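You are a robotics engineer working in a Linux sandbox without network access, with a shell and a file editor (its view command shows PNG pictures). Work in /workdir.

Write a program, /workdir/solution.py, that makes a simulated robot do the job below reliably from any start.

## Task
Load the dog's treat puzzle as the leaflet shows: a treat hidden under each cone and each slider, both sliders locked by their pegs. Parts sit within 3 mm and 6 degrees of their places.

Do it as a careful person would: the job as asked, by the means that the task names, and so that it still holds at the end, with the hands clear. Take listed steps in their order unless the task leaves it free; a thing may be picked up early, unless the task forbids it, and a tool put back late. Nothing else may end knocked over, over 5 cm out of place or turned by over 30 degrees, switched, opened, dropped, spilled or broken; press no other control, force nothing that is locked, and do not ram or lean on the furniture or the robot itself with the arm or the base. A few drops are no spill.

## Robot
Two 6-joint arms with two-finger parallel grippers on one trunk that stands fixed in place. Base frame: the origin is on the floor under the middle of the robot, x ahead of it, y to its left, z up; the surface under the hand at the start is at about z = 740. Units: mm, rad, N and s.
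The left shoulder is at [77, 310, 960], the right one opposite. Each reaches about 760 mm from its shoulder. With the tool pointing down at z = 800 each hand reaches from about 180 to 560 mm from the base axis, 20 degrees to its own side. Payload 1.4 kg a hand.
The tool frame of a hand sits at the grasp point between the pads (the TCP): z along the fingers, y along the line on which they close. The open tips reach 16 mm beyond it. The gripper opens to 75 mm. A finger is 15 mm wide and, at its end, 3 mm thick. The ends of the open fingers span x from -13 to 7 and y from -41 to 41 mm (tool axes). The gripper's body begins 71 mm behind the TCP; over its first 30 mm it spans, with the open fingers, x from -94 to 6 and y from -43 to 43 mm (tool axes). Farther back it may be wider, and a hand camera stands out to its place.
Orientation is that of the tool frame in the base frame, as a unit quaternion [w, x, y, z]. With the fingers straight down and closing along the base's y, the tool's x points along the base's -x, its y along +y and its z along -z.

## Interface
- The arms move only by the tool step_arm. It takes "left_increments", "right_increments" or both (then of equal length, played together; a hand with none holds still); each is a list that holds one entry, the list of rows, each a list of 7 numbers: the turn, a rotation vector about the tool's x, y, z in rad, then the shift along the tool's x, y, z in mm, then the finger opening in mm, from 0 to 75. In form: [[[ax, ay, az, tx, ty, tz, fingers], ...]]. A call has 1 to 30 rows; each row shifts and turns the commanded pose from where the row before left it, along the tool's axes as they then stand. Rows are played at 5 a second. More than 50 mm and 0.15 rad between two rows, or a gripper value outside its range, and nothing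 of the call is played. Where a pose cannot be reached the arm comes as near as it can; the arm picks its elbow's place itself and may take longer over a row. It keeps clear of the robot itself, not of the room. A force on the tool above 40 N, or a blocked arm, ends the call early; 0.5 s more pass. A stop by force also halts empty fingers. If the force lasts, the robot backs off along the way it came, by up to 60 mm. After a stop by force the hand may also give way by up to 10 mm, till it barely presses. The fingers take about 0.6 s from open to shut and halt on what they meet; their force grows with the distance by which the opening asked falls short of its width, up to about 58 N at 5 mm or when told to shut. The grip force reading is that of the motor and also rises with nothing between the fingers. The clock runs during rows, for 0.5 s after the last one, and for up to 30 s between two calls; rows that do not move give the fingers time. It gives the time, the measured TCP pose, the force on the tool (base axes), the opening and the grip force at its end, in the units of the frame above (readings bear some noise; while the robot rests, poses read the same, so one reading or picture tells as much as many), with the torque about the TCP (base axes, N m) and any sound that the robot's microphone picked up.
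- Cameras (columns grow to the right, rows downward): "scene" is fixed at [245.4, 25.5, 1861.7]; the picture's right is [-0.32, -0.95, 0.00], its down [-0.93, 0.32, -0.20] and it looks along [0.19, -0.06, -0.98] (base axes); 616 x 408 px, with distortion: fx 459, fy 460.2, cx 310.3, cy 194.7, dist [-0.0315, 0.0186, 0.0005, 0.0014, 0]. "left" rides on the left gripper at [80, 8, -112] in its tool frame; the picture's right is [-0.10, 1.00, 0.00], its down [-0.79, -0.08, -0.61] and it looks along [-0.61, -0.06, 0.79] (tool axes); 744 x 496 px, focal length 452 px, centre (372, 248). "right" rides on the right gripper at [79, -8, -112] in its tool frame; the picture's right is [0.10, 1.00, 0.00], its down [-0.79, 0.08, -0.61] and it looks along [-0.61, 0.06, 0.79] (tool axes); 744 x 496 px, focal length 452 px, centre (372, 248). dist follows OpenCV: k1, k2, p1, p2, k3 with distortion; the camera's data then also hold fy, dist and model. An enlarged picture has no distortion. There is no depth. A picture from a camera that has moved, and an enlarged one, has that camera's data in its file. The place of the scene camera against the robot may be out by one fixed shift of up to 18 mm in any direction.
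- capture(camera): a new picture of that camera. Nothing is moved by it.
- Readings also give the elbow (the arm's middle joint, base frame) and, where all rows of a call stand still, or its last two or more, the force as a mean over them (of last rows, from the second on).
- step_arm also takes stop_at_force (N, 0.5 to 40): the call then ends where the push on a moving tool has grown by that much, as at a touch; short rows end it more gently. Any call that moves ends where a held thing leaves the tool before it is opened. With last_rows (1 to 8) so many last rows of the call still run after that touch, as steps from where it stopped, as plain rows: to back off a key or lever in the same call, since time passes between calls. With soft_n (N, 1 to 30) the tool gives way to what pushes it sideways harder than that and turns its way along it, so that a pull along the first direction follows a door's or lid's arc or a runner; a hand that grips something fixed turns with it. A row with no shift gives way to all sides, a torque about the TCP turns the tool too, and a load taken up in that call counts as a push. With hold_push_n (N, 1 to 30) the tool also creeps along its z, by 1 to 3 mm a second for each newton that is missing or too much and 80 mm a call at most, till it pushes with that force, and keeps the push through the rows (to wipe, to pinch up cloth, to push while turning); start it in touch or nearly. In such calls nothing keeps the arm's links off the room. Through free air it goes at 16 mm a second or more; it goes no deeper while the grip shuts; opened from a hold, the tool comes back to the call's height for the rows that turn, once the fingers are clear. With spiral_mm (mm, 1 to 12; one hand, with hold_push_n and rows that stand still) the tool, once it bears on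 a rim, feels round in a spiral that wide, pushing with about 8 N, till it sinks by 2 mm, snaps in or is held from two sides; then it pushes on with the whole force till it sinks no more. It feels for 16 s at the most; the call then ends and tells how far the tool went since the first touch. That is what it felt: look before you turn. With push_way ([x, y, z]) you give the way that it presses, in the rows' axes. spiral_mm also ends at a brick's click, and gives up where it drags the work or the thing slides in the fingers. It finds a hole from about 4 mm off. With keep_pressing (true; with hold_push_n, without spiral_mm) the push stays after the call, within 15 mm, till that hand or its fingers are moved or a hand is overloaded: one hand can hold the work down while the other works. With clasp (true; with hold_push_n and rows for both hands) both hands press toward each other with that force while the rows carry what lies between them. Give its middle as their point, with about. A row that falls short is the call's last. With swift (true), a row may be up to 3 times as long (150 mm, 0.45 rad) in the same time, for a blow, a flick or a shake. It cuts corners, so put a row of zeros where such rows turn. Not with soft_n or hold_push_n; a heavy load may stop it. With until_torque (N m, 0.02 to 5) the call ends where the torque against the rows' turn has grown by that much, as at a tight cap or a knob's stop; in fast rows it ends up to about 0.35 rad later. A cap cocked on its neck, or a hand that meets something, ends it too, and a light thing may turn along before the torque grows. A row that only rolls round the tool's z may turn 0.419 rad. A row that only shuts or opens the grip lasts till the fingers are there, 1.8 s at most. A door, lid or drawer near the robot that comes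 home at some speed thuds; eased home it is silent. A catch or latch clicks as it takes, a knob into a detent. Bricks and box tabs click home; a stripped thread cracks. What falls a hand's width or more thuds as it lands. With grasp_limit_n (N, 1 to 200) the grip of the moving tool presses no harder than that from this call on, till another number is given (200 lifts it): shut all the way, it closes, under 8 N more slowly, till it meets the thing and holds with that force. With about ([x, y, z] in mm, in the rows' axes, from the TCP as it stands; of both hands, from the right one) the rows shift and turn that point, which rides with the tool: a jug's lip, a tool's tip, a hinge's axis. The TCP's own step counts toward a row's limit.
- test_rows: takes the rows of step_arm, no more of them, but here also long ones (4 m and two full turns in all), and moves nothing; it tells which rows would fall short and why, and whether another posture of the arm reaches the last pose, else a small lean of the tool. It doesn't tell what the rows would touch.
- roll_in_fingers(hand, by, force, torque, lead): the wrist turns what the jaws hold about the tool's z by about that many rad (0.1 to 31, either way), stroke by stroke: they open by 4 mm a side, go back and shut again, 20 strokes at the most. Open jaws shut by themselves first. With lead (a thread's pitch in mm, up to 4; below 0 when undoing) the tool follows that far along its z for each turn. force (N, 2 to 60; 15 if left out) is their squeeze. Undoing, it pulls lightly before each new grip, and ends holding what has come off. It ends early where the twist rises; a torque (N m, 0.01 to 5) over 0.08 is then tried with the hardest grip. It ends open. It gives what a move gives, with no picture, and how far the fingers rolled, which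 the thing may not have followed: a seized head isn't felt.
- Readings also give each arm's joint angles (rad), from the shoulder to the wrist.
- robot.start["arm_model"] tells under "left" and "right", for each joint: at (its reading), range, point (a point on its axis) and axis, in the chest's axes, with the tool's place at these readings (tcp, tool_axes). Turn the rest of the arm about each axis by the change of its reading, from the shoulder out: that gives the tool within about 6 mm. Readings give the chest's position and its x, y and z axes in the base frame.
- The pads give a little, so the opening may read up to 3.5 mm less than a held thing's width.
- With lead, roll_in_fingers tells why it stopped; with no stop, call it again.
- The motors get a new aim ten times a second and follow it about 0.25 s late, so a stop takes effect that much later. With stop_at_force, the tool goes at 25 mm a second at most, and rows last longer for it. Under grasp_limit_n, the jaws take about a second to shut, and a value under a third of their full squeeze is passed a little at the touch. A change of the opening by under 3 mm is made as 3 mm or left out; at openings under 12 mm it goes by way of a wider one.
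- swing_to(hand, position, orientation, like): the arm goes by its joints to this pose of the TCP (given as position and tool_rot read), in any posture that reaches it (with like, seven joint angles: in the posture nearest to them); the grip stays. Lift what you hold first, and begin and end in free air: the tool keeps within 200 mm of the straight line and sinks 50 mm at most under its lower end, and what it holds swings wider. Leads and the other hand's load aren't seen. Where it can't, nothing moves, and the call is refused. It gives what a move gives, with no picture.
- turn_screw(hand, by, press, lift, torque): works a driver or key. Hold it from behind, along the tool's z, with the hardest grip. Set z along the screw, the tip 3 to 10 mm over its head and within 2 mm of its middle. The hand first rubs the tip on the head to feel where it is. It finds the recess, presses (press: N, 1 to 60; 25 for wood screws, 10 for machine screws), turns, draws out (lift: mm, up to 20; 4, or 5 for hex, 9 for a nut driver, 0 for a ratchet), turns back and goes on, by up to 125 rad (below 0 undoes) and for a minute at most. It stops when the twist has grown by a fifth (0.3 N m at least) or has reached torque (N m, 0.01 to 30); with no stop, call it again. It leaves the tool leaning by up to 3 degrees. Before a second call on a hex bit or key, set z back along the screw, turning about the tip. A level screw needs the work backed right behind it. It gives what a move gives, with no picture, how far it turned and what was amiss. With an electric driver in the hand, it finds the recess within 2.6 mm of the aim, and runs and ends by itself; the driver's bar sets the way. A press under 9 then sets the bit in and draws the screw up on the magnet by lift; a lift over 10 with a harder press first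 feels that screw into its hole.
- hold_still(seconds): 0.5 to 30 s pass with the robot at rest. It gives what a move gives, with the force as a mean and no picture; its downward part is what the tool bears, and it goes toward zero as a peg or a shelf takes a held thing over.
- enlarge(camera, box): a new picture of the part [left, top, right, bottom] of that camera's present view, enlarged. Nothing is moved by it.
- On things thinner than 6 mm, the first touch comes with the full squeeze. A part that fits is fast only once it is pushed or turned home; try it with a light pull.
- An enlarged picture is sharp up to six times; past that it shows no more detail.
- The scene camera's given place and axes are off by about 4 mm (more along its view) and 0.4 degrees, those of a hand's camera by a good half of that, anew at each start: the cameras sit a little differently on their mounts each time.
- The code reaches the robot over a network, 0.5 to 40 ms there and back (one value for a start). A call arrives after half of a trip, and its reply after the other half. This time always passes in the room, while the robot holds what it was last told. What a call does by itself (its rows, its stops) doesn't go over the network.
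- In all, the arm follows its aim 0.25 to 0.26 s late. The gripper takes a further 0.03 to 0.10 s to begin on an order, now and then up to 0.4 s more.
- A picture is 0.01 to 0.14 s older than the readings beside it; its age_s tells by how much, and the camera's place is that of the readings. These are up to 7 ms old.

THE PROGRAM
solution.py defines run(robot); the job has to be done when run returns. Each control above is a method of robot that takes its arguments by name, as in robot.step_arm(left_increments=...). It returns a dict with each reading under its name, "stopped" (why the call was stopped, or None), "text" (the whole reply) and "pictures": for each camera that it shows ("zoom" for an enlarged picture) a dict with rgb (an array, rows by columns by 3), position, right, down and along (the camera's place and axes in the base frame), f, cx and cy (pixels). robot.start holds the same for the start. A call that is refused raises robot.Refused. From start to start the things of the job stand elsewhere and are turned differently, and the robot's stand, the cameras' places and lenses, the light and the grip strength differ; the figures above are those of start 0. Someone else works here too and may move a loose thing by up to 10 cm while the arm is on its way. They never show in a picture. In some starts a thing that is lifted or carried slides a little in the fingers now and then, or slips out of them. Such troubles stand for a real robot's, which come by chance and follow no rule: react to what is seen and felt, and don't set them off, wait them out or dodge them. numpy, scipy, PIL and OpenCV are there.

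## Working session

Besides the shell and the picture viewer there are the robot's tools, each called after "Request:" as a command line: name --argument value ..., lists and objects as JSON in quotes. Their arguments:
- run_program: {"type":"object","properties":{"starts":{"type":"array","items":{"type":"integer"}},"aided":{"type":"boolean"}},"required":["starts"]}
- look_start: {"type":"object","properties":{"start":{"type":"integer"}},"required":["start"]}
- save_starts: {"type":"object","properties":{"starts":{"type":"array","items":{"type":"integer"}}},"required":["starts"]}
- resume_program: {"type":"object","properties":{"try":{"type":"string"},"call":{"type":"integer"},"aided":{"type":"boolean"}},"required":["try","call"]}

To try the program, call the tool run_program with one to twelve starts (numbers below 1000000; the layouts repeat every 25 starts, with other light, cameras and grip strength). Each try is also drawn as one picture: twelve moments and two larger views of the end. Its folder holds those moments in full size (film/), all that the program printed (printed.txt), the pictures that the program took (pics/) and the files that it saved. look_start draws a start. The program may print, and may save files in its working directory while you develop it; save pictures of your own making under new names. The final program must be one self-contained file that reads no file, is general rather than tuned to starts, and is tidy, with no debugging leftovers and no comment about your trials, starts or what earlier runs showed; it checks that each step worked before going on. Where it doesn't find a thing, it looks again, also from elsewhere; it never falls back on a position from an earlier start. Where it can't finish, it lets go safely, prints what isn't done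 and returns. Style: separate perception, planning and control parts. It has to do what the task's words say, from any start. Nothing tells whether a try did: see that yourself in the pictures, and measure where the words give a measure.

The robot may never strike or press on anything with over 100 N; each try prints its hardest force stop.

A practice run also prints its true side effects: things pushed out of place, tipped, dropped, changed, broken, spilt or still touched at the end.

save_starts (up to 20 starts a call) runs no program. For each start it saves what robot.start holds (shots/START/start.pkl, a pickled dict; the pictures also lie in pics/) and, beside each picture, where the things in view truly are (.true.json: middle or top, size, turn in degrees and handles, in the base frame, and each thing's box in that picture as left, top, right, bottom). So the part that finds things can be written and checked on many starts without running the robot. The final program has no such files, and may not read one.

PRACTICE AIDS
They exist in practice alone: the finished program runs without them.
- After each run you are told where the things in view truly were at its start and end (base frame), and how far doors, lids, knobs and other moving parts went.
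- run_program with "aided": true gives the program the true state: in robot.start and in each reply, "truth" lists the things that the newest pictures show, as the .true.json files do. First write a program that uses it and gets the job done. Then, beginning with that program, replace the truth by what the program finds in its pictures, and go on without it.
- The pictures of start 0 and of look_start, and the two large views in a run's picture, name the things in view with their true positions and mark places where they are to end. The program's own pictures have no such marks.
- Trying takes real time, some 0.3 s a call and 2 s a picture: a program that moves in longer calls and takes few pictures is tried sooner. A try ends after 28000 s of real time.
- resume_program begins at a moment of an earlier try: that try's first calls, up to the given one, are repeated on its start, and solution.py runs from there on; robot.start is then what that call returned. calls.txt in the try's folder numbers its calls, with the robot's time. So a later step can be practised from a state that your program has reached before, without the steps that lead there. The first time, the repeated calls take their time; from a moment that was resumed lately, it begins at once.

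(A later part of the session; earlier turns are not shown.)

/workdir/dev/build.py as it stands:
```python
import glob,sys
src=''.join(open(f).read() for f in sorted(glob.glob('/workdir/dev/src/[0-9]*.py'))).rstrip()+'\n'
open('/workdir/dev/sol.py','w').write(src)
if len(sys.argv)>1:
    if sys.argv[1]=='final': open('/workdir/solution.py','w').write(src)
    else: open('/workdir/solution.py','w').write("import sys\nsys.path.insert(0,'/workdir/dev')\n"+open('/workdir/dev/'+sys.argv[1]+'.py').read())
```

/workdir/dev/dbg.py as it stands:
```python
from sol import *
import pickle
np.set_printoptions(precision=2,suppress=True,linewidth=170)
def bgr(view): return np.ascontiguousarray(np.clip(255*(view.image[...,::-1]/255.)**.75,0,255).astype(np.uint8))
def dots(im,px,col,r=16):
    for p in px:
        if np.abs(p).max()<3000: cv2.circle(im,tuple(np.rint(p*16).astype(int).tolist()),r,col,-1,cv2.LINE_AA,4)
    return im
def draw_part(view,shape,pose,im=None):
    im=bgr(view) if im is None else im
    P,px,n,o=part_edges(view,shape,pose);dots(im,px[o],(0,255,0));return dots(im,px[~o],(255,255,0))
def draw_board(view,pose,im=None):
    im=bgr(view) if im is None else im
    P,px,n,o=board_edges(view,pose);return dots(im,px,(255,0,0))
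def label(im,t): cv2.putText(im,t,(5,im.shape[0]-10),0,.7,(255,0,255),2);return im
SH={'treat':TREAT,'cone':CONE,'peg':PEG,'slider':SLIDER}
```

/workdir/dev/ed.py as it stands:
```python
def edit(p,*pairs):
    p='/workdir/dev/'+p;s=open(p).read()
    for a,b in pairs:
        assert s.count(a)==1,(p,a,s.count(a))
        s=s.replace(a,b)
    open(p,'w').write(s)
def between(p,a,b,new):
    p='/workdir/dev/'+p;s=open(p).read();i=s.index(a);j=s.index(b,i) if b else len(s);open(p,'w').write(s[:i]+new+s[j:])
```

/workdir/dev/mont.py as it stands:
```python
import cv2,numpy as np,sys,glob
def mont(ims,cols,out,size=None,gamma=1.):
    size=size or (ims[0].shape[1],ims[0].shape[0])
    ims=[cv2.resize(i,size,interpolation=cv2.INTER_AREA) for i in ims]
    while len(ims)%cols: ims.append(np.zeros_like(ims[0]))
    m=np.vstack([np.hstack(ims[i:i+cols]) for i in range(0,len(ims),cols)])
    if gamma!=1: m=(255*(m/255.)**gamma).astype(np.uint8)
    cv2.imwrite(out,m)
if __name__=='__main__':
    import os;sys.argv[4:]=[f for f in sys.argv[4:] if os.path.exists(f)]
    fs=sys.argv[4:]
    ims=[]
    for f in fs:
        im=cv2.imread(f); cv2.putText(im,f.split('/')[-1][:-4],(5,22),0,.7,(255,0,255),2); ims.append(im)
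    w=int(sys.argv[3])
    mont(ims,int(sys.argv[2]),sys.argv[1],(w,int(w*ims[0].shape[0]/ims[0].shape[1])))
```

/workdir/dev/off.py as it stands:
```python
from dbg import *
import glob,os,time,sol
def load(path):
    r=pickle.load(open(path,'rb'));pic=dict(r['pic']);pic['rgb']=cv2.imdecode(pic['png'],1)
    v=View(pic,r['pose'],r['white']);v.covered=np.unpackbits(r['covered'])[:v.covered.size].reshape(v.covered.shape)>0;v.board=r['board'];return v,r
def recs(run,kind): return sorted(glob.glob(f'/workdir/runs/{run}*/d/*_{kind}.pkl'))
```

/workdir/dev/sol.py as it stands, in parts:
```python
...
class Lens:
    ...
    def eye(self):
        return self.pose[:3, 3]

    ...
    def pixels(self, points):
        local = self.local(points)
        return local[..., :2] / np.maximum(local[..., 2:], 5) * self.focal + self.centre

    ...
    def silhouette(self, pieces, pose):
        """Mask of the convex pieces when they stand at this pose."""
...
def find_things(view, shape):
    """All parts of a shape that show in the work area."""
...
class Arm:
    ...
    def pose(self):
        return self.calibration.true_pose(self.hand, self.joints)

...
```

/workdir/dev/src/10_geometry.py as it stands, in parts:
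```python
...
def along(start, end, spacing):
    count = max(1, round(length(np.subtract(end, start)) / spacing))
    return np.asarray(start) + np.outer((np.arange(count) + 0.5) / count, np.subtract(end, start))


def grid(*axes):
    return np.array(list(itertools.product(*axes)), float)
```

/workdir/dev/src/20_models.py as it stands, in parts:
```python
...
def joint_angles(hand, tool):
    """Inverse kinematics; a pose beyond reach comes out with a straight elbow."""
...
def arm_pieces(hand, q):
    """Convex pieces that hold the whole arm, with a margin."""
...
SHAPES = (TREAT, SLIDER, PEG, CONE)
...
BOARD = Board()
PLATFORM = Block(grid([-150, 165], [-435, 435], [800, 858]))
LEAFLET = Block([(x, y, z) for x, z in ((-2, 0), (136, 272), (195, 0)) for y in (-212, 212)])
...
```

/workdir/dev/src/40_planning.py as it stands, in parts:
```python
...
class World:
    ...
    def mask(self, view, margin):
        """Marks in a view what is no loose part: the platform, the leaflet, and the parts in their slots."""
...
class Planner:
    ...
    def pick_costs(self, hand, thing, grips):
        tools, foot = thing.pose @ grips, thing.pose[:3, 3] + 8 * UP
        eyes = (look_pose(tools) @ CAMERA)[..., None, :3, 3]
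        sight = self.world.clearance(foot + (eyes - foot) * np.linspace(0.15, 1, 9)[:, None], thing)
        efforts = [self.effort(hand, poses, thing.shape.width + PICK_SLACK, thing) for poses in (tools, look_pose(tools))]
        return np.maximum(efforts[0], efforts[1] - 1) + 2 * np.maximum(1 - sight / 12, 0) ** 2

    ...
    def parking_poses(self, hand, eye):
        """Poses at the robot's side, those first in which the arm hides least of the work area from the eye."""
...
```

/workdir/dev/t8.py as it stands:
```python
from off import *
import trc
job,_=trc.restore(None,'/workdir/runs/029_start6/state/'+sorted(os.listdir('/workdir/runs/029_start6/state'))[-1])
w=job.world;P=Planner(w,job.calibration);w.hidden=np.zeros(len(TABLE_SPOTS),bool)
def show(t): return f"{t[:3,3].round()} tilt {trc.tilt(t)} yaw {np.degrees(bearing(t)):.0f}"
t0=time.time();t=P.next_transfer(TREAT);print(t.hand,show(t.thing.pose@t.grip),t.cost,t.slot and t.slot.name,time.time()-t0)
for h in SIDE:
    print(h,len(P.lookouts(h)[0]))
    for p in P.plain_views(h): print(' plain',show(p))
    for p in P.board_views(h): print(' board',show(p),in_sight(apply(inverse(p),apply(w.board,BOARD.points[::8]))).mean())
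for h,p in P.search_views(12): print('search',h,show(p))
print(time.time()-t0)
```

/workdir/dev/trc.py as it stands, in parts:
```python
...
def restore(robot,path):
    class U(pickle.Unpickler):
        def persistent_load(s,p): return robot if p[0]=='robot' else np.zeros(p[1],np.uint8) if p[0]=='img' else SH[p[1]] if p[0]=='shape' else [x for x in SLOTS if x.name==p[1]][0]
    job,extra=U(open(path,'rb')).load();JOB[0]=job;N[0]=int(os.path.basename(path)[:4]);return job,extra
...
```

```bash
cd /workdir/dev && echo $PYTHONPATH; python3 t8.py
```

```text
right [201.  72. 761.] tilt -10 yaw -20 1.3801295033259848 treat under slider 2 0.6254012584686279
left 522
 plain [313. 238. 865.] tilt 0 yaw -42
 plain [482. 197. 865.] tilt 14 yaw 15
 plain [291. 180. 865.] tilt 0 yaw 1
 plain [299.  90. 865.] tilt 0 yaw -70
 board [430. -24. 900.] tilt 29 yaw -70 0.797752808988764
 board [ 342. -103.  900.] tilt 29 yaw -26 0.6741573033707865
 board [309. -56. 900.] tilt 29 yaw -84 0.6292134831460674
 board [ 375. -151.  865.] tilt 29 yaw -55 0.550561797752809
 board [343.  52. 900.] tilt 43 yaw -41 0.8876404494382022
 board [430. -24. 900.] tilt 29 yaw -13 0.4044943820224719
right 773
 plain [ 313. -362.  865.] tilt 0 yaw -42
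 plain [430.  24. 865.] tilt 29 yaw 13
 plain [ 342. -447.  865.] tilt 0 yaw 1
 plain [386. -14. 900.] tilt 29 yaw 70
 board [ 369. -224.  900.] tilt 14 yaw 42 0.797752808988764
 board [ 342. -153.  900.] tilt 0 yaw -1 0.6292134831460674
 board [ 445. -100.  900.] tilt 14 yaw -1 0.4606741573033708
 board [ 342. -153.  900.] tilt 0 yaw 56 0.5393258426966292
 board [ 425. -211.  900.] tilt 14 yaw -15 0.47191011235955055
 board [ 482. -197.  900.] tilt 14 yaw 42 0.39325842696629215
search right [ 291. -420.  900.] tilt 0 yaw 1
search left [291. 180. 900.] tilt 0 yaw 1
search left [482. 197. 900.] tilt 14 yaw -14
search right [ 445. -500.  900.] tilt 14 yaw -56
search right [ 482. -197.  900.] tilt 14 yaw 42
search left [313. 238. 900.] tilt 0 yaw -42
search right [ 594. -431.  900.] tilt 29 yaw -14
search left [594. 169. 900.] tilt 29 yaw -14
search right [ 369. -376.  900.] tilt 0 yaw 15
search left [343.  52. 900.] tilt 14 yaw -70
search right [ 594. -169.  900.] tilt 29 yaw -15
search right [ 299. -510.  900.] tilt 14 yaw -70
1.3323757648468018
```

```bash
cd /workdir/dev && cat > t9.py <<'E'
from off import *
ims=[]
for s in (1,2,3,4,5,6):
    v,r=load(recs(f'029_start{s}','scene')[1]);im=bgr(v)
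    for x,z,c in ((160,855,(0,0,255)),(160,805,(255,0,0))): dots(im,v.pixels(along((x,-435,z),(x,435,z),10)),c,24)
    cv2.imwrite(f'/tmp/p{s}.jpg',im);ims.append(f'/tmp/p{s}.jpg')
    print(s,v.eye,[l for l in open(f'/workdir/runs/029_start{s}/log.txt') if 'SURVEY' in l or 'TRUTH' in l][0][:45],[l for l in open(f'/workdir/runs/029_start{s}/log.txt') if 'TRUTH' in l][0][:60])
os.system('python3 mont.py /tmp/m.png 3 660 '+' '.join(ims))
E
python3 t9.py
```

```text
1 [  76.4   646.5  1902.75] [6] SURVEY board [ 460.06 -121.05] -16.6 [('t [6]   TRUTH board [450.0, -116.0, 756.0] -17.0 

2 [  -25.4  -1090.7   1559.54] [6] SURVEY board [ 419.8  -146.09] -1.6 [('t' [6]   TRUTH board [425.0, -155.0, 756.0] -1.0 

3 [ 259.5  -222.3  1782.36] [6] SURVEY board [ 475.09 -124.61] -3.6 [('t' [6]   TRUTH board [483.0, -124.0, 756.0] -4.0 

4 [ 108.2   117.2  1830.62] [6] SURVEY board [ 496.38 -171.2 ] 175.2 [('t [6]   TRUTH board [500.0, -183.0, 756.0] 175.0 

5 [ 208.8    38.3  1870.19] [6] SURVEY board [ 421.2  -116.01] -176.3 [(' [6]   TRUTH board [419.0, -113.0, 756.0] -176.0 

6 [ 148.7  -325.   2190.95] [6] SURVEY board [ 434.14 -154.11] 155.0 [('t [6]   TRUTH board [434.0, -164.0, 756.0] 155.0 
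```

View /tmp/m.png

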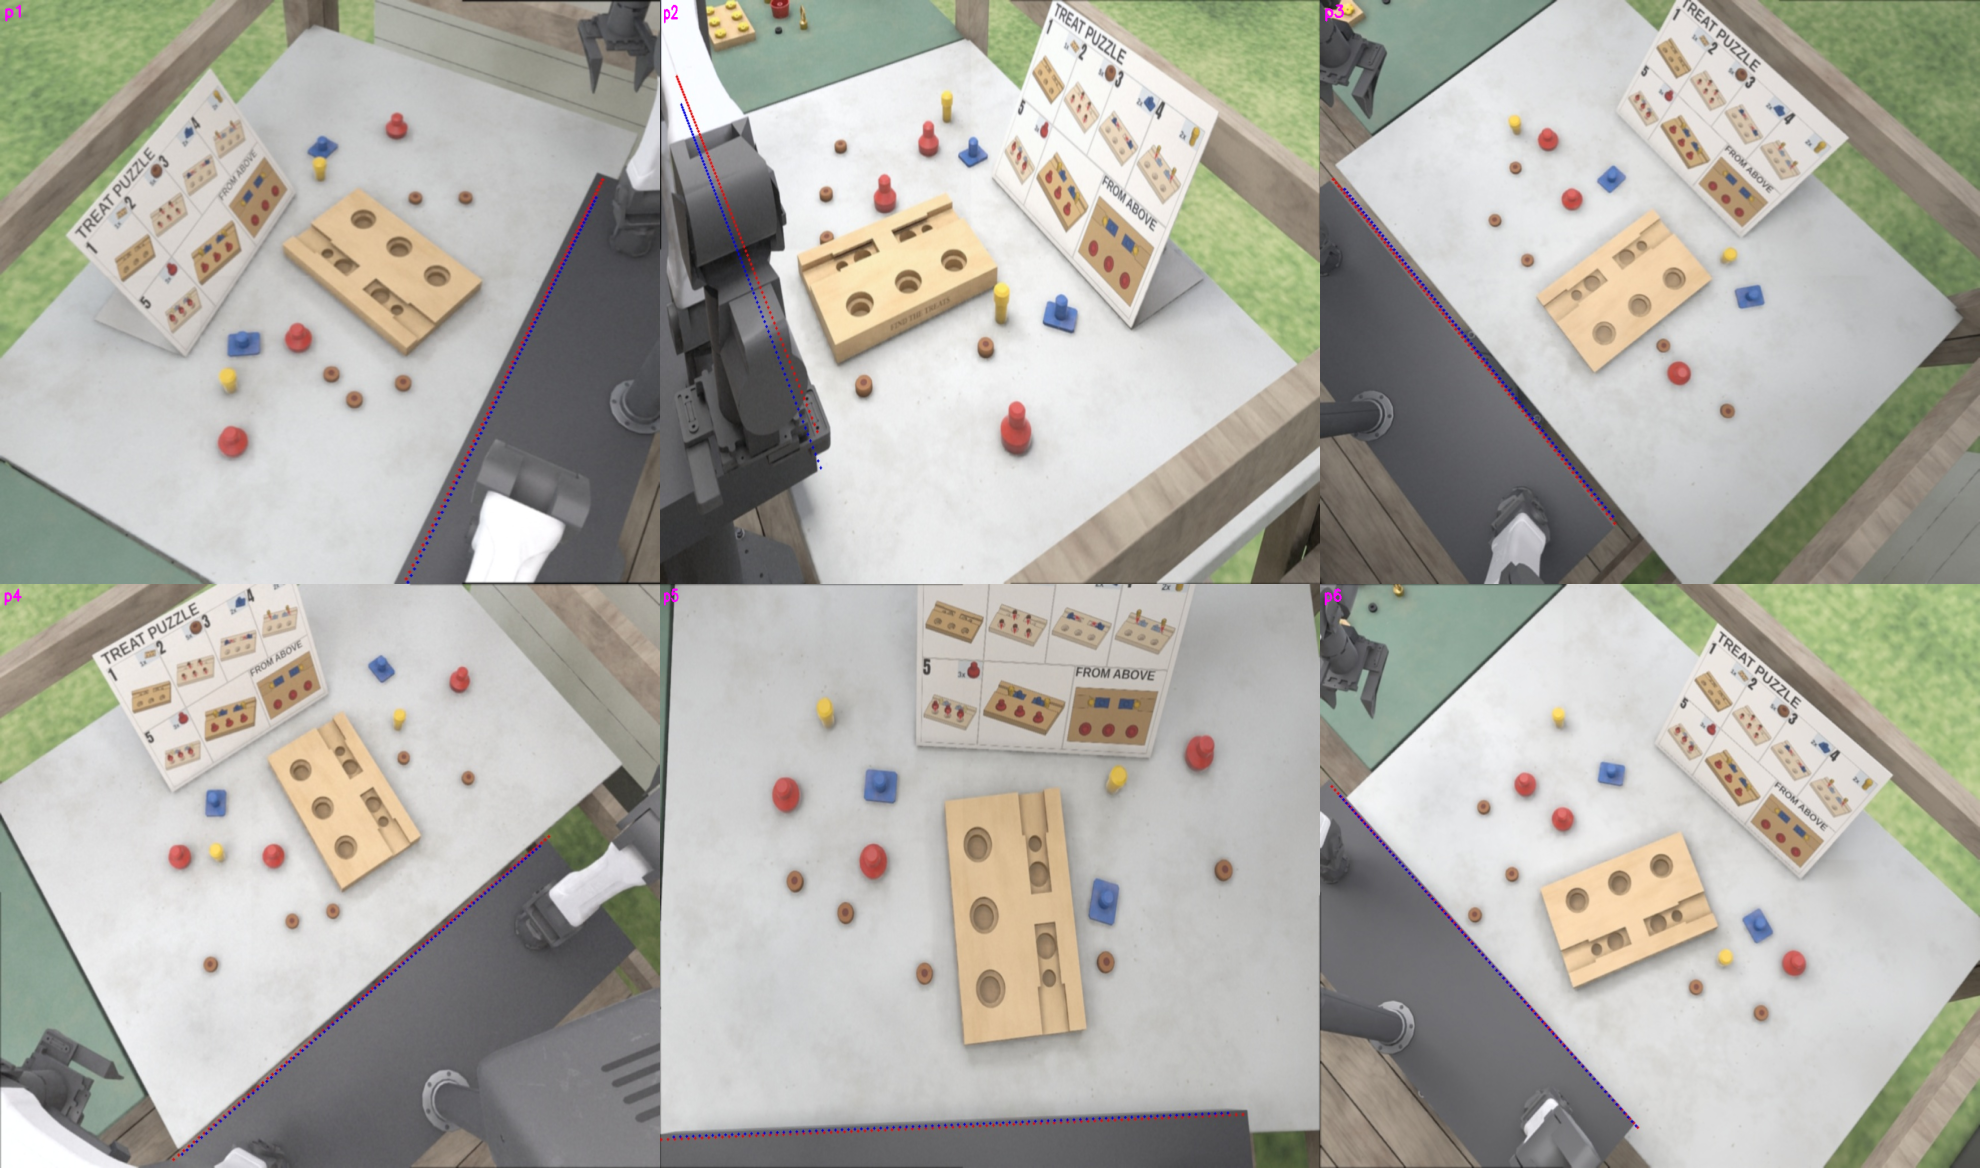

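```bash
cd /workdir/dev && cat > t8.py <<'E'
from off import *
import trc
for s in (1,2,3,5,6):
    d=f'/workdir/runs/029_start{s}/state/';job,_=trc.restore(None,d+sorted(os.listdir(d))[-1]);print(s,job.calibration.errors[30:])
E
python3 t8.py; grep -h "seated scene \(cone\|peg\|slider\)" ../runs/029_start[15]/log.txt | awk '{k=$4" "int($11/20)" "int($10/20)} !s[$4 substr($10,2,2) substr($11,1,2)]++' | head -20
```

```text
1 [19.93 -5.73 -0.44]
2 [0.35 9.   0.68]
3 [12.36  2.2  -0.72]
5 [ 13.38 -10.15   1.33]
6 [ 4.09  8.14 -0.02]
[542]  seated scene slider 154/178 score 146 cov 1.00 [-47.51  50.47  21.99] 0.4
[592]  seated scene slider 135/160 score 132 cov 0.98 [47.53 49.77 22.  ] 179.8
[642]  seated scene peg 132/146 score 123 cov 0.93 [-90.3   49.59   8.3 ] -0.0
[684]  seated scene peg 128/146 score 118 cov 0.94 [90.17 50.5   8.3 ] 0.0
[732]  seated scene cone 163/187 score 152 cov 0.91 [-94.7  -49.84  22.  ] -0.0
[785]  seated scene cone 167/186 score 159 cov 0.87 [ 95.15 -49.82  22.  ] -0.0
[838]  seated scene cone 170/186 score 159 cov 0.88 [  0.71 -49.31  21.99] 0.0
[445]  seated scene peg 128/134 score 127 cov 0.97 [89.68 50.43  8.3 ] 0.0
[538]  seated scene cone 197/200 score 177 cov 1.00 [ -0.4  -50.73  22.  ] 0.0
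[584]  seated scene cone 194/199 score 176 cov 0.99 [-94.89 -50.3   22.  ] 0.0
```

```bash
cd /workdir/dev && python3 - <<'E'
from ed import *
edit('src/20_models.py',('grid([-150, 165]','grid([-150, 168]'))
edit('src/40_planning.py',('np.linspace(0.15, 1, 9)','np.linspace(0.25, 1, 9)'),('2 * np.maximum(1 - sight / 12, 0) ** 2','3 * np.maximum(1 - sight / 20, 0) ** 2'))
E
python3 build.py e2; cat > t9.py <<'E'
from off import *
import trc
for s in (1,2,3,4,5,6):
    d=f'/workdir/runs/029_start{s}/state/';S=sorted(f for f in os.listdir(d) if 'step' in f);R=recs(f'029_start{s}','scene')
    for k in sorted({1,len(S)//2,len(S)-2}):
        job,_=trc.restore(None,d+S[k+1]);w=job.world;n=int(S[k][:4]);f=[r for r in R if int(os.path.basename(r)[:4])>n][0]
        v,r=load(f);job2,_=trc.restore(None,d+S[k]);w.placed=job2.world.placed
        for hand,H in job2.handlers.items():
            v.covered|=v.silhouette(arm_pieces(hand,joint_angles(hand,job.planner.parking_poses(hand,v.eye)[0])),np.eye(4))
        t0=time.time();T=[t for sh in SHAPES for t in find_things(w.mask(v,2),sh)]
        print(s,r['n'],len(T)+len(w.placed),[(t.shape.name[0],*t.pose[:3,3].round().astype(int).tolist()) for t in T if s==2 or t.pose[2,3]>741],round(time.time()-t0,1))
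E
python3 t9.py
```

```text
1 21 12 [] 0.3
1 345 12 [] 0.2
1 778 12 [] 0.1
2 20 12 [('t', 281, -300, 740), ('t', 491, -344, 740), ('t', 336, -3, 740), ('t', 379, 108, 740), ('t', 460, 223, 740), ('s', 641, -359, 740), ('s', 713, 50, 740), ('p', 546, -307, 740), ('p', 723, 187, 740), ('c', 454, -486, 740), ('c', 480, 28, 740), ('c', 638, 123, 740)] 0.6
2 191 12 [('t', 281, -300, 740), ('t', 336, -3, 740), ('s', 640, -361, 740), ('s', 713, 50, 740), ('p', 546, -307, 740), ('p', 723, 187, 740), ('c', 454, -486, 740), ('c', 480, 28, 740), ('c', 638, 123, 740)] 0.5
2 252 12 [('t', 336, -3, 740), ('s', 641, -359, 740), ('s', 713, 50, 740), ('p', 546, -307, 740), ('p', 723, 187, 740), ('c', 454, -486, 740), ('c', 480, 28, 740), ('c', 638, 123, 740)] 0.5
3 20 12 [] 0.2
3 428 12 [] 0.2
3 808 11 [] 0.1
4 16 12 [] 0.3
4 36 12 [] 0.3
4 46 12 [] 0.3
5 20 12 [] 0.4
5 208 12 [] 0.3
5 531 12 [] 0.2
6 20 12 [] 0.4
6 175 12 [] 0.3
6 305 12 [] 0.2
```

Request:
run_program --starts '[2,3,4,6,7,8,9,10,11,25,26,30]' --aided true

```text
start 2: the program ran to its end; ended at 1025 s after 689 calls; force stops 0; side effects: none; picture: runs/030_start2/film.png
truly, at the start (base frame, mm): puzzle board middle [425.0, -155.0, 756.0], turned -1.0 degrees; round dog treat middle [342.0, -10.0, 746.0], turned -68.0 degrees; round dog treat middle [384.0, 99.0, 746.0], turned 17.0 degrees; round dog treat middle [465.0, 214.0, 746.0], turned -79.0 degrees; round dog treat middle [286.0, -310.0, 746.0], turned -41.0 degrees; round dog treat middle [496.0, -354.0, 746.0], turned -54.0 degrees; puzzle cone middle [485.0, 19.0, 764.0], turned 107.0 degrees; puzzle cone middle [641.0, 115.0, 764.0], turned 65.0 degrees; puzzle cone middle [460.0, -495.0, 764.0], turned 33.0 degrees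; puzzle slider middle [718.0, 44.0, 756.0], turned 4.0 degrees; locking peg middle [727.0, 179.0, 765.0], turned -6.0 degrees; puzzle slider middle [646.0, -369.0, 756.0], turned -48.0 degrees; locking peg middle [552.0, -317.0, 765.0], turned -88.0 degrees
truly, at the end (base frame, mm): puzzle board middle [425.0, -155.0, 756.0], turned -1.0 degrees; puzzle cone middle [519.0, -208.0, 786.0], turned 105.0 degrees; puzzle cone middle [329.0, -203.0, 786.0], turned 45.0 degrees; puzzle cone middle [424.0, -206.0, 786.0], turned 34.0 degrees; puzzle slider middle [474.0, -107.0, 778.0], turned -1.0 degrees; locking peg middle [337.0, -103.0, 773.0], turned -27.0 degrees; puzzle slider middle [379.0, -104.0, 778.0], turned -2.0 degrees; locking peg middle [516.0, -108.0, 773.0], turned -100.0 degrees
Looking again: the board is not where it should be.
The puzzle is loaded.

start 3: the program ran to its end; ended at 992 s after 753 calls; force stops 0; side effects: none; picture: runs/030_start3/film.png
truly, at the start (base frame, mm): puzzle board middle [483.0, -124.0, 756.0], turned -4.0 degrees; round dog treat middle [369.0, 65.0, 746.0], turned 120.0 degrees; round dog treat middle [374.0, 185.0, 746.0], turned -31.0 degrees; round dog treat middle [464.0, -269.0, 746.0], turned -84.0 degrees; round dog treat middle [471.0, -451.0, 746.0], turned 40.0 degrees; puzzle cone middle [536.0, 105.0, 764.0], turned -41.0 degrees; puzzle cone middle [591.0, 253.0, 764.0], turned -149.0 degrees; puzzle cone middle [448.0, -331.0, 764.0], turned -84.0 degrees; puzzle slider middle [639.0, 85.0, 756.0], turned 3.0 degrees; locking peg middle [555.0, 326.0, 765.0], turned 126.0 degrees; puzzle slider middle [678.0, -317.0, 756.0], turned 148.0 degrees; locking peg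 middle [698.0, -222.0, 765.0], turned -170.0 degrees
truly, at the end (base frame, mm): puzzle board middle [483.0, -124.0, 756.0], turned -4.0 degrees; puzzle cone middle [574.0, -181.0, 786.0], turned -5.0 degrees; puzzle cone middle [385.0, -167.0, 786.0], turned -152.0 degrees; puzzle cone middle [480.0, -174.0, 786.0], turned 172.0 degrees; puzzle slider middle [534.0, -78.0, 778.0], turned -4.0 degrees; locking peg middle [397.0, -68.0, 773.0], turned 122.0 degrees; puzzle slider middle [438.0, -71.0, 778.0], turned 177.0 degrees; locking peg middle [577.0, -80.0, 773.0], turned 116.0 degrees
Looking again: the board is not where it should be.
Looking again: the board is not where it should be.
Looking again: the board is not where it should be.
Looking again: the board is not where it should be.
Looking again: the board is not where it should be.
The puzzle is loaded.

start 4: the program ran to its end; ended at 1115 s after 862 calls; force stops 0; side effects: none; picture: runs/030_start4/film.png
truly, at the start (base frame, mm): puzzle board middle [500.0, -183.0, 756.0], turned 175.0 degrees; round dog treat middle [332.0, -33.0, 746.0], turned 88.0 degrees; round dog treat middle [368.0, 47.0, 746.0], turned 174.0 degrees; round dog treat middle [402.0, 227.0, 746.0], turned 110.0 degrees; round dog treat middle [492.0, -354.0, 746.0], turned -71.0 degrees; round dog treat middle [369.0, -443.0, 746.0], turned 9.0 degrees; puzzle cone middle [495.0, 6.0, 764.0], turned -89.0 degrees; puzzle cone middle [615.0, 169.0, 764.0], turned -97.0 degrees; puzzle cone middle [552.0, -574.0, 764.0], turned -116.0 degrees; puzzle slider middle [668.0, 46.0, 756.0], turned 144.0 degrees; locking peg middle [565.0, 100.0, 765.0], turned 9.0 degrees; puzzle slider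 middle [692.0, -447.0, 756.0], turned -180.0 degrees; locking peg middle [559.0, -391.0, 765.0], turned -18.0 degrees
truly, at the end (base frame, mm): puzzle board middle [500.0, -183.0, 756.0], turned 175.0 degrees; round dog treat middle [600.0, -142.0, 754.0], turned 109.0 degrees; puzzle cone middle [504.0, -134.0, 786.0], turned 166.0 degrees; puzzle cone middle [294.0, 275.0, 759.0], turned -74.0 degrees; puzzle cone middle [409.0, -125.0, 786.0], turned -144.0 degrees; puzzle slider middle [448.0, -229.0, 778.0], turned 175.0 degrees; locking peg middle [405.0, -225.0, 773.0], turned 52.0 degrees; puzzle slider middle [545.0, -237.0, 778.0], turned 176.0 degrees; locking peg middle [586.0, -242.0, 773.0], turned -13.0 degrees
Looking again: the treat is not where it should be.
Looking again: the peg does not go in.
Looking again: the board is not where it should be.
Looking again: the left arm's move ended early (stopped in row 7 (left hand): the held thing left the tool; the commanded pose is now the measured one).
Looking again: the cone is not in the fingers.
Looking again: the left arm's move ended early (stopped in row 7 (left hand): the held thing left the tool; the commanded pose is now the measured one).
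Looking again: the cone is not in the fingers.
Looking again: the board is not where it should be.
Looking again: the board is not where it should be.
Looking again: the board is not where it should be.
Looking again: the board is not where it should be.
Looking again: the cone is not where it should be.
Looking again: the left arm's move ended early (stopped in row 17 (left hand): the held thing left the tool; the commanded pose is now the measured one).
Not done: the cone 1 is not in its place.

start 6: the program ran to its end; ended at 813 s after 564 calls; force stops 0; side effects: none; picture: runs/030_start6/film.png
truly, at the start (base frame, mm): puzzle board middle [434.0, -164.0, 756.0], turned 155.0 degrees; round dog treat middle [311.0, 63.0, 746.0], turned -94.0 degrees; round dog treat middle [200.0, 61.0, 746.0], turned 158.0 degrees; round dog treat middle [363.0, 208.0, 746.0], turned -177.0 degrees; round dog treat middle [426.0, -365.0, 746.0], turned -74.0 degrees; round dog treat middle [484.0, -492.0, 746.0], turned 159.0 degrees; puzzle cone middle [466.0, 64.0, 764.0], turned 102.0 degrees; puzzle cone middle [459.0, 175.0, 764.0], turned 106.0 degrees; puzzle cone middle [600.0, -481.0, 764.0], turned 129.0 degrees; puzzle slider middle [612.0, 57.0, 756.0], turned -55.0 degrees; locking peg middle [609.0, 220.0, 765.0], turned 76.0 degrees; puzzle slider middle [604.0, -381.0, 756.0], turned 73.0 degrees; locking peg middle [502.0, -371.0, 765.0], turned -171.0 degrees; flower block middle [365.0, 815.0, 749.0], turned -90.0 degrees
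truly, at the end (base frame, mm): puzzle board middle [431.0, -164.0, 756.0], turned 154.0 degrees; puzzle cone middle [452.0, -118.0, 786.0], turned 15.0 degrees; puzzle cone middle [366.0, -77.0, 786.0], turned 61.0 degrees; puzzle cone middle [538.0, -159.0, 786.0], turned 103.0 degrees; puzzle slider middle [366.0, -189.0, 778.0], turned -26.0 degrees; locking peg middle [328.0, -171.0, 773.0], turned 60.0 degrees; puzzle slider middle [452.0, -230.0, 778.0], turned 154.0 degrees; locking peg middle [491.0, -248.0, 773.0], turned -148.0 degrees
Looking again: the peg is not where it should be.
The puzzle is loaded.

start 7: the program ran to its end; ended at 920 s after 668 calls; force stops 0; side effects: none; picture: runs/030_start7/film.png
truly, at the start (base frame, mm): puzzle board middle [482.0, -205.0, 756.0], turned 169.0 degrees; round dog treat middle [419.0, 22.0, 746.0], turned -39.0 degrees; round dog treat middle [349.0, 51.0, 746.0], turned -110.0 degrees; round dog treat middle [437.0, 208.0, 746.0], turned -31.0 degrees; round dog treat middle [387.0, -422.0, 746.0], turned -109.0 degrees; round dog treat middle [525.0, -476.0, 746.0], turned -103.0 degrees; puzzle cone middle [492.0, -28.0, 764.0], turned -65.0 degrees; puzzle cone middle [583.0, 126.0, 764.0], turned 171.0 degrees; puzzle cone middle [671.0, -555.0, 764.0], turned 73.0 degrees; puzzle slider middle [620.0, -20.0, 756.0], turned 7.0 degrees; locking peg middle [654.0, 124.0, 765.0], turned -2.0 degrees; puzzle slider middle [611.0, -463.0, 756.0], turned -136.0 degrees; locking peg middle [557.0, -375.0, 765.0], turned -89.0 degrees
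truly, at the end (base frame, mm): puzzle board middle [482.0, -205.0, 756.0], turned 169.0 degrees; round dog treat middle [586.0, -173.0, 754.0], turned 19.0 degrees; puzzle cone middle [491.0, -157.0, 786.0], turned -56.0 degrees; puzzle cone middle [399.0, -138.0, 786.0], turned 110.0 degrees; puzzle cone middle [223.0, -89.0, 764.0], turned 69.0 degrees; puzzle slider middle [520.0, -264.0, 778.0], turned -11.0 degrees; locking peg middle [385.0, -238.0, 773.0], turned -23.0 degrees; puzzle slider middle [425.0, -245.0, 778.0], turned 170.0 degrees; locking peg middle [561.0, -272.0, 773.0], turned -81.0 degrees; flower block middle [365.0, 765.0, 749.0], turned -90.0 degrees
Looking again: the treat is not where it should be.
Looking again: the board is not where it should be.
Looking again: the board is not to be seen.
Looking again: the board is not to be seen.
Looking again: the board is not to be seen.
Looking again: the board is not to be seen.
Looking again: the board is not to be seen.
Looking again: the board is not to be seen.
Looking again: the board is not to be seen.
Looking again: the board is not to be seen.
Looking again: the board is not to be seen.
Not done: the cone 1 is not in its place.

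start 8: the program ran to its end; ended at 874 s after 669 calls; force stops 7, the hardest at 40 N; side effects: none; picture: runs/030_start8/film.png
truly, at the start (base frame, mm): puzzle board middle [535.0, -9.0, 756.0], turned -94.0 degrees; round dog treat middle [308.0, 106.0, 746.0], turned 133.0 degrees; round dog treat middle [292.0, 202.0, 746.0], turned 90.0 degrees; round dog treat middle [364.0, 341.0, 746.0], turned -22.0 degrees; round dog treat middle [422.0, -211.0, 746.0], turned 154.0 degrees; round dog treat middle [338.0, -261.0, 746.0], turned -49.0 degrees; puzzle cone middle [377.0, 228.0, 764.0], turned 18.0 degrees; puzzle cone middle [550.0, 293.0, 764.0], turned -60.0 degrees; puzzle cone middle [453.0, -353.0, 764.0], turned -99.0 degrees; puzzle slider middle [697.0, 221.0, 756.0], turned 107.0 degrees; locking peg middle [651.0, 307.0, 765.0], turned -162.0 degrees; puzzle slider middle [612.0, -245.0, 756.0], turned 50.0 degrees; locking peg middle [526.0, -289.0, 765.0], turned -132.0 degrees
truly, at the end (base frame, mm): puzzle board middle [535.0, -9.0, 756.0], turned -94.0 degrees; puzzle cone middle [492.0, 90.0, 786.0], turned -7.0 degrees; puzzle cone middle [485.0, -5.0, 786.0], turned -94.0 degrees; puzzle cone middle [478.0, -100.0, 786.0], turned -133.0 degrees; puzzle slider middle [588.0, 35.0, 778.0], turned 85.0 degrees; locking peg middle [591.0, 77.0, 773.0], turned 144.0 degrees; puzzle slider middle [582.0, -60.0, 778.0], turned 86.0 degrees; locking peg middle [578.0, -102.0, 773.0], turned -77.0 degrees
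Looking again: the right arm's move ended early (stopped in row 10 (right hand): the force on the tool passed its limit at 40 N (the readings are from after the stop); the commanded pose is now the measured one).
Looking again: the right arm's move ended early (stopped in row 11 (right hand): the force on the tool passed its limit at 40 N (the readings are from after the stop); the commanded pose is now the measured one).
Looking again: the right arm's move ended early (stopped in row 12 (right hand): the force on the tool passed its limit at 40 N (the readings are from after the stop); the commanded pose is now the measured one).
Looking again: the right arm's move ended early (stopped in row 11 (right hand): the force on the tool passed its limit at 40 N (the readings are from after the stop); the commanded pose is now the measured one).
Looking again: the right arm's move ended early (stopped in row 12 (right hand): the force on the tool passed its limit at 40 N (the readings are from after the stop); the commanded pose is now the measured one).
Looking again: the right arm's move ended early (stopped in row 10 (right hand): the force on the tool passed its limit at 40 N (the readings are from after the stop); the commanded pose is now the measured one).
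Looking again: the right arm's move ended early (stopped in row 10 (right hand): the force on the tool passed its limit at 40 N (the readings are from after the stop); the commanded pose is now the measured one).
The puzzle is loaded.

start 9: the program ran to its end; ended at 1166 s after 875 calls; force stops 0; side effects: none; picture: runs/030_start9/film.png
truly, at the start (base frame, mm): puzzle board middle [496.0, -104.0, 756.0], turned 6.0 degrees; round dog treat middle [491.0, 74.0, 746.0], turned 129.0 degrees; round dog treat middle [443.0, 142.0, 746.0], turned -142.0 degrees; round dog treat middle [290.0, 175.0, 746.0], turned -98.0 degrees; round dog treat middle [365.0, -258.0, 746.0], turned -113.0 degrees; round dog treat middle [430.0, -305.0, 746.0], turned 157.0 degrees; puzzle cone middle [530.0, 177.0, 764.0], turned -71.0 degrees; puzzle cone middle [507.0, 279.0, 764.0], turned -155.0 degrees; puzzle cone middle [574.0, -428.0, 764.0], turned 15.0 degrees; puzzle slider middle [614.0, 75.0, 756.0], turned -149.0 degrees; locking peg middle [604.0, 253.0, 765.0], turned -2.0 degrees; puzzle slider middle [557.0, -313.0, 756.0], turned 86.0 degrees; locking peg middle [495.0, -257.0, 765.0], turned 31.0 degrees
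truly, at the end (base frame, mm): puzzle board middle [496.0, -104.0, 756.0], turned 6.0 degrees; puzzle cone middle [595.0, -143.0, 786.0], turned -46.0 degrees; puzzle cone middle [501.0, -154.0, 786.0], turned 121.0 degrees; puzzle cone middle [406.0, -163.0, 786.0], turned 161.0 degrees; puzzle slider middle [443.0, -59.0, 778.0], turned -173.0 degrees; locking peg middle [401.0, -63.0, 773.0], turned 11.0 degrees; puzzle slider middle [538.0, -48.0, 778.0], turned -174.0 degrees; locking peg middle [580.0, -44.0, 773.0], turned -43.0 degrees
Looking again: the peg is not where it should be.
Looking again: the cone does not go in.
The puzzle is loaded.

start 10: the program ran to its end; ended at 1280 s after 736 calls; force stops 14, the hardest at 45 N; side effects: none; picture: runs/030_start10/film.png
truly, at the start (base frame, mm): puzzle board middle [619.0, -71.0, 756.0], turned -91.0 degrees; round dog treat middle [432.0, 181.0, 746.0], turned -31.0 degrees; round dog treat middle [596.0, 315.0, 746.0], turned -59.0 degrees; round dog treat middle [488.0, 220.0, 746.0], turned 74.0 degrees; round dog treat middle [364.0, -207.0, 746.0], turned -64.0 degrees; round dog treat middle [336.0, -288.0, 746.0], turned -171.0 degrees; puzzle cone middle [461.0, 76.0, 764.0], turned 52.0 degrees; puzzle cone middle [552.0, 220.0, 764.0], turned -75.0 degrees; puzzle cone middle [633.0, -306.0, 764.0], turned -9.0 degrees; puzzle slider middle [565.0, 141.0, 756.0], turned 0.0 degrees; locking peg middle [739.0, 220.0, 765.0], turned 104.0 degrees; puzzle slider middle [730.0, -334.0, 756.0], turned -94.0 degrees; locking peg middle [506.0, -321.0, 765.0], turned -73.0 degrees
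truly, at the end (base frame, mm): puzzle board middle [619.0, -71.0, 756.0], turned -91.0 degrees; round dog treat middle [572.0, 26.0, 754.0], turned -139.0 degrees; round dog treat middle [568.0, -70.0, 754.0], turned 112.0 degrees; round dog treat middle [667.0, -121.0, 754.0], turned 6.0 degrees; round dog treat middle [566.0, -165.0, 754.0], turned 139.0 degrees; puzzle cone middle [461.0, 76.0, 764.0], turned 52.0 degrees; puzzle cone middle [552.0, 220.0, 764.0], turned -75.0 degrees; puzzle cone middle [641.0, -299.0, 764.0], turned -2.0 degrees; puzzle slider middle [671.0, -24.0, 778.0], turned 89.0 degrees; locking peg middle [739.0, 220.0, 765.0], turned 104.0 degrees; puzzle slider middle [749.0, -335.0, 756.0], turned -95.0 degrees; locking peg middle [506.0, -321.0, 765.0], turned -73.0 degrees
right hand): the arm was blocked; the commanded pose is now the measured one).
Looking again: the slider cannot be put there as it is held.
Looking again: the right arm's move ended early (stopped in row 14 (right hand): the force on the tool passed its limit at 42 N (the readings are from after the stop); the commanded pose is now the measured one).
Looking again: the right arm's move ended early (stopped in row 13 (right hand): the force on the tool passed its limit at 40 N (the readings are from after the stop); the commanded pose is now the measured one).
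Looking again: the right arm's move ended early (stopped in row 13 (right hand): the force on the tool passed its limit at 42 N (the readings are from after the stop); the commanded pose is now the measured one).
Looking again: the right arm's move ended early (stopped in row 12 (right hand): the force on the tool passed its limit at 40 N (the readings are from after the stop); the commanded pose is now the measured one).
Looking again: the right arm's move ended early (stopped in row 12 (right hand): the force on the tool passed its limit at 41 N (the readings are from after the stop); the commanded pose is now the measured one).
Looking again: the right arm's move ended early (stopped in row 13 (right hand): the force on the tool passed its limit at 41 N (the readings are from after the stop); the commanded pose is now the measured one).
Looking again: the right arm's move ended early (stopped in row 13 (right hand): the force on the tool passed its limit at 42 N (the readings are from after the stop); the commanded pose is now the measured one).
Looking again: the right arm's move ended early (stopped in row 12 (right hand): the force on the tool passed its limit at 41 N (the readings are from after the stop); the commanded pose is now the measured one).
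Looking again: the right arm's move ended early (stopped in row 13 (right hand): the force on the tool passed its limit at 41 N (the readings are from after the stop); the commanded pose is now the measured one).
Looking again: the right arm's move ended early (stopped in row 13 (right hand): the force on the tool passed its limit at 40 N (the readings are from after the stop); the commanded pose is now the measured one).
Not done: the peg behind slider 1 is not in its place; the slider 2 is not in its place; the peg behind slider 2 is not in its place; the cone 1 is not in its place; the cone 2 is not in its place; the cone 3 is not in its place.

start 11: the program ran to its end; ended at 549 s after 292 calls; force stops 0; side effects: none; picture: runs/030_start11/film.png
truly, at the start (base frame, mm): puzzle board middle [468.0, -167.0, 756.0], turned 180.0 degrees; round dog treat middle [347.0, 42.0, 746.0], turned 41.0 degrees; round dog treat middle [392.0, 127.0, 746.0], turned -79.0 degrees; round dog treat middle [325.0, 139.0, 746.0], turned 168.0 degrees; round dog treat middle [246.0, -204.0, 746.0], turned -145.0 degrees; round dog treat middle [372.0, -310.0, 746.0], turned -96.0 degrees; puzzle cone middle [476.0, 43.0, 764.0], turned -63.0 degrees; puzzle cone middle [499.0, 198.0, 764.0], turned 157.0 degrees; puzzle cone middle [440.0, -594.0, 764.0], turned -146.0 degrees; puzzle slider middle [560.0, 62.0, 756.0], turned 31.0 degrees; locking peg middle [650.0, 116.0, 765.0], turned -116.0 degrees; puzzle slider middle [640.0, -323.0, 756.0], turned -157.0 degrees; locking peg middle [538.0, -314.0, 765.0], turned -69.0 degrees
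truly, at the end (base frame, mm): puzzle board middle [468.0, -167.0, 756.0], turned 180.0 degrees; round dog treat middle [347.0, 42.0, 746.0], turned 41.0 degrees; round dog treat middle [392.0, 127.0, 746.0], turned -79.0 degrees; round dog treat middle [325.0, 139.0, 746.0], turned 168.0 degrees; round dog treat middle [246.0, -204.0, 746.0], turned -145.0 degrees; round dog treat middle [372.0, -310.0, 746.0], turned -96.0 degrees; puzzle cone middle [476.0, 43.0, 764.0], turned -63.0 degrees; puzzle cone middle [499.0, 198.0, 764.0], turned 157.0 degrees; puzzle cone middle [440.0, -594.0, 764.0], turned -146.0 degrees; puzzle slider middle [560.0, 62.0, 756.0], turned 31.0 degrees; locking peg middle [650.0, 116.0, 765.0], turned -116.0 degrees; puzzle slider middle [640.0, -323.0, 756.0], turned -157.0 degrees; locking peg middle [538.0, -314.0, 765.0], turned -69.0 degrees
Looking again: the left hand does not see the board.
Looking again: the left hand does not see the board.
Looking again: the left hand does not see the board.
Looking again: the left hand does not see the board.
Looking again: the left hand does not see the board.
Looking again: the left hand does not see the board.
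Looking again: the left hand does not see the board.
Looking again: the left hand does not see the board.
Looking again: the left hand does not see the board.
Looking again: the left hand does not see the board.
Not done: the treat under slider 1 is not in its place; the slider 1 is not in its place; the peg behind slider 1 is not in its place; the treat under slider 2 is not in its place; the slider 2 is not in its place; the peg behind slider 2 is not in its place; the treat under cone 1 is not in its place; the cone 1 is not in its place; the treat under cone 2 is not in its place; the cone 2 is not in its place; the treat under cone 3 is not in its place; the cone 3 is not in its place.

start 25: the program ran to its end; ended at 907 s after 631 calls; force stops 0; side effects: none; picture: runs/030_start25/film.png
truly, at the start (base frame, mm): puzzle board middle [509.0, -101.0, 756.0], turned -173.0 degrees; round dog treat middle [400.0, 80.0, 746.0], turned 7.0 degrees; round dog treat middle [316.0, 102.0, 746.0], turned 156.0 degrees; round dog treat middle [504.0, 226.0, 746.0], turned 102.0 degrees; round dog treat middle [436.0, -370.0, 746.0], turned 73.0 degrees; round dog treat middle [370.0, -400.0, 746.0], turned 121.0 degrees; puzzle cone middle [495.0, 86.0, 764.0], turned 66.0 degrees; puzzle cone middle [522.0, 163.0, 764.0], turned -75.0 degrees; puzzle cone middle [530.0, -473.0, 764.0], turned 51.0 degrees; puzzle slider middle [630.0, 67.0, 756.0], turned -99.0 degrees; locking peg middle [594.0, 189.0, 765.0], turned -15.0 degrees; puzzle slider middle [694.0, -287.0, 756.0], turned -8.0 degrees; locking peg middle [569.0, -272.0, 765.0], turned -97.0 degrees
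truly, at the end (base frame, mm): puzzle board middle [509.0, -101.0, 756.0], turned -173.0 degrees; round dog treat middle [504.0, -52.0, 754.0], turned -167.0 degrees; puzzle cone middle [598.0, -40.0, 786.0], turned 63.0 degrees; puzzle cone middle [408.0, -63.0, 786.0], turned -157.0 degrees; puzzle cone middle [503.0, -51.0, 786.0], turned 178.0 degrees; puzzle slider middle [468.0, -158.0, 778.0], turned -173.0 degrees; locking peg middle [426.0, -163.0, 773.0], turned 22.0 degrees; puzzle slider middle [564.0, -145.0, 778.0], turned 9.0 degrees; locking peg middle [604.0, -140.0, 773.0], turned -44.0 degrees
Looking again: the treat is not where it should be.
The puzzle is loaded.

start 26: the program ran to its end; ended at 1147 s after 881 calls; force stops 0; side effects: none; picture: runs/030_start26/film.png
truly, at the start (base frame, mm): puzzle board middle [450.0, -116.0, 756.0], turned -17.0 degrees; round dog treat middle [422.0, 118.0, 746.0], turned -89.0 degrees; round dog treat middle [307.0, 76.0, 746.0], turned -29.0 degrees; round dog treat middle [365.0, 141.0, 746.0], turned 57.0 degrees; round dog treat middle [472.0, -309.0, 746.0], turned 81.0 degrees; round dog treat middle [383.0, -357.0, 746.0], turned -41.0 degrees; puzzle cone middle [506.0, 87.0, 764.0], turned -71.0 degrees; puzzle cone middle [499.0, 301.0, 764.0], turned 8.0 degrees; puzzle cone middle [593.0, -464.0, 764.0], turned -143.0 degrees; puzzle slider middle [588.0, 137.0, 756.0], turned -147.0 degrees; locking peg middle [560.0, 218.0, 765.0], turned -100.0 degrees; puzzle slider middle [707.0, -344.0, 756.0], turned -98.0 degrees; locking peg middle [670.0, -271.0, 765.0], turned -29.0 degrees
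truly, at the end (base frame, mm): puzzle board middle [450.0, -116.0, 756.0], turned -17.0 degrees; round dog treat middle [346.0, -135.0, 754.0], turned -163.0 degrees; round dog treat middle [435.0, -163.0, 754.0], turned 64.0 degrees; round dog treat middle [527.0, -191.0, 754.0], turned -58.0 degrees; puzzle cone middle [506.0, 87.0, 764.0], turned -71.0 degrees; puzzle cone middle [499.0, 301.0, 764.0], turned 8.0 degrees; puzzle cone middle [593.0, -464.0, 764.0], turned -143.0 degrees; puzzle slider middle [419.0, -54.0, 778.0], turned 163.0 degrees; locking peg middle [379.0, -42.0, 773.0], turned -106.0 degrees; puzzle slider middle [511.0, -82.0, 778.0], turned -17.0 degrees; locking peg middle [260.0, 113.0, 753.0], turned 87.0 degrees
Looking again: the peg is not where it should be.
Looking again: the peg does not go in.
Looking again: the board is not where it should be.
Looking again: the board is not where it should be.
Looking again: the board is not where it should be.
Looking again: the board is not where it should be.
Looking again: the peg is not where it should be.
Looking again: the peg is not where it should be.
Looking again: the peg is not where it should be.
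Looking again: the peg is not where it should be.
Looking again: the peg is not where it should be.
Looking again: the peg is not where it should be.
Looking again: the peg is not where it should be.
Looking again: the peg is not where it should be.
Looking again: the peg is not where it should be.
Looking again: the peg is not where it should be.
Not done: the peg behind slider 2 is not in its place; the cone 1 is not in its place; the cone 2 is not in its place; the cone 3 is not in its place.

start 30: the program ran to its end; ended at 640 s after 385 calls; force stops 12, the hardest at 40 N; side effects: dp slide is still touched; picture: runs/030_start30/film.png
truly, at the start (base frame, mm): puzzle board middle [419.0, -113.0, 756.0], turned -176.0 degrees; round dog treat middle [347.0, 39.0, 746.0], turned 175.0 degrees; round dog treat middle [431.0, 172.0, 746.0], turned -67.0 degrees; round dog treat middle [477.0, 260.0, 746.0], turned 112.0 degrees; round dog treat middle [352.0, -269.0, 746.0], turned -36.0 degrees; round dog treat middle [470.0, -485.0, 746.0], turned 19.0 degrees; puzzle cone middle [499.0, 123.0, 764.0], turned 133.0 degrees; puzzle cone middle [597.0, 276.0, 764.0], turned -53.0 degrees; puzzle cone middle [634.0, -461.0, 764.0], turned 125.0 degrees; puzzle slider middle [607.0, 109.0, 756.0], turned 84.0 degrees; locking peg middle [706.0, 203.0, 765.0], turned -96.0 degrees; puzzle slider middle [434.0, -274.0, 756.0], turned -16.0 degrees; locking peg middle [594.0, -303.0, 765.0], turned -28.0 degrees
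truly, at the end (base frame, mm): puzzle board middle [419.0, -113.0, 756.0], turned -176.0 degrees; round dog treat middle [472.0, -161.0, 754.0], turned -167.0 degrees; round dog treat middle [416.0, -62.0, 754.0], turned -111.0 degrees; round dog treat middle [322.0, -69.0, 754.0], turned -7.0 degrees; round dog treat middle [512.0, -58.0, 754.0], turned 42.0 degrees; puzzle cone middle [499.0, 123.0, 764.0], turned 133.0 degrees; puzzle cone middle [597.0, 276.0, 764.0], turned -53.0 degrees; puzzle cone middle [634.0, -461.0, 764.0], turned 125.0 degrees; puzzle slider middle [534.0, -141.0, 805.0], turned 6.0 degrees; locking peg middle [706.0, 203.0, 765.0], turned -96.0 degrees; puzzle slider middle [375.0, -166.0, 778.0], turned 3.0 degrees; locking peg middle [594.0, -303.0, 765.0], turned -28.0 degrees; puzzle leaflet middle [744.0, -172.0, 873.0], turned -94.0 degrees
Looking again: the board is not where it should be.
Looking again: the left arm's move ended early (stopped in row 30 (left hand): the force on the tool passed its limit at 40 N (the readings are from after the stop); the commanded pose is now the measured one).
Looking again: the left arm's move ended early (stopped in row 15 (left hand): the force on the tool passed its limit at 40 N (the readings are from after the stop); the commanded pose is now the measured one).
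Looking again: the left arm's move ended early (stopped in row 16 (left hand): the force on the tool passed its limit at 40 N (the readings are from after the stop); the commanded pose is now the measured one).
Looking again: the left arm's move ended early (stopped in row 21 (left hand): the force on the tool passed its limit at 40 N (the readings are from after the stop); the commanded pose is now the measured one).
Looking again: the left arm's move ended early (stopped in row 25 (left hand): the force on the tool passed its limit at 40 N (the readings are from after the stop); the commanded pose is now the measured one).
Looking again: the left arm's move ended early (stopped in row 8 (left hand): the force on the tool passed its limit at 40 N (the readings are from after the stop); the commanded pose is now the measured one).
Looking again: the left arm's move ended early (stopped in row 15 (left hand): the force on the tool passed its limit at 40 N (the readings are from after the stop); the commanded pose is now the measured one).
Looking again: the left arm's move ended early (stopped in row 8 (left hand): the force on the tool passed its limit at 40 N (the readings are from after the stop); the commanded pose is now the measured one).
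Looking again: the left arm's move ended early (stopped in row 24 (left hand): the force on the tool passed its limit at 40 N (the readings are from after the stop); the commanded pose is now the measured one).
Looking again: the left arm's move ended early (stopped in row 10 (left hand): the force on the tool passed its limit at 40 N (the readings are from after the stop); the commanded pose is now the measured one).
Not done: the slider 1 is not in its place; the peg behind slider 1 is not in its place; the peg behind slider 2 is not in its place; the cone 1 is not in its place; the cone 2 is not in its place; the cone 3 is not in its place.
```

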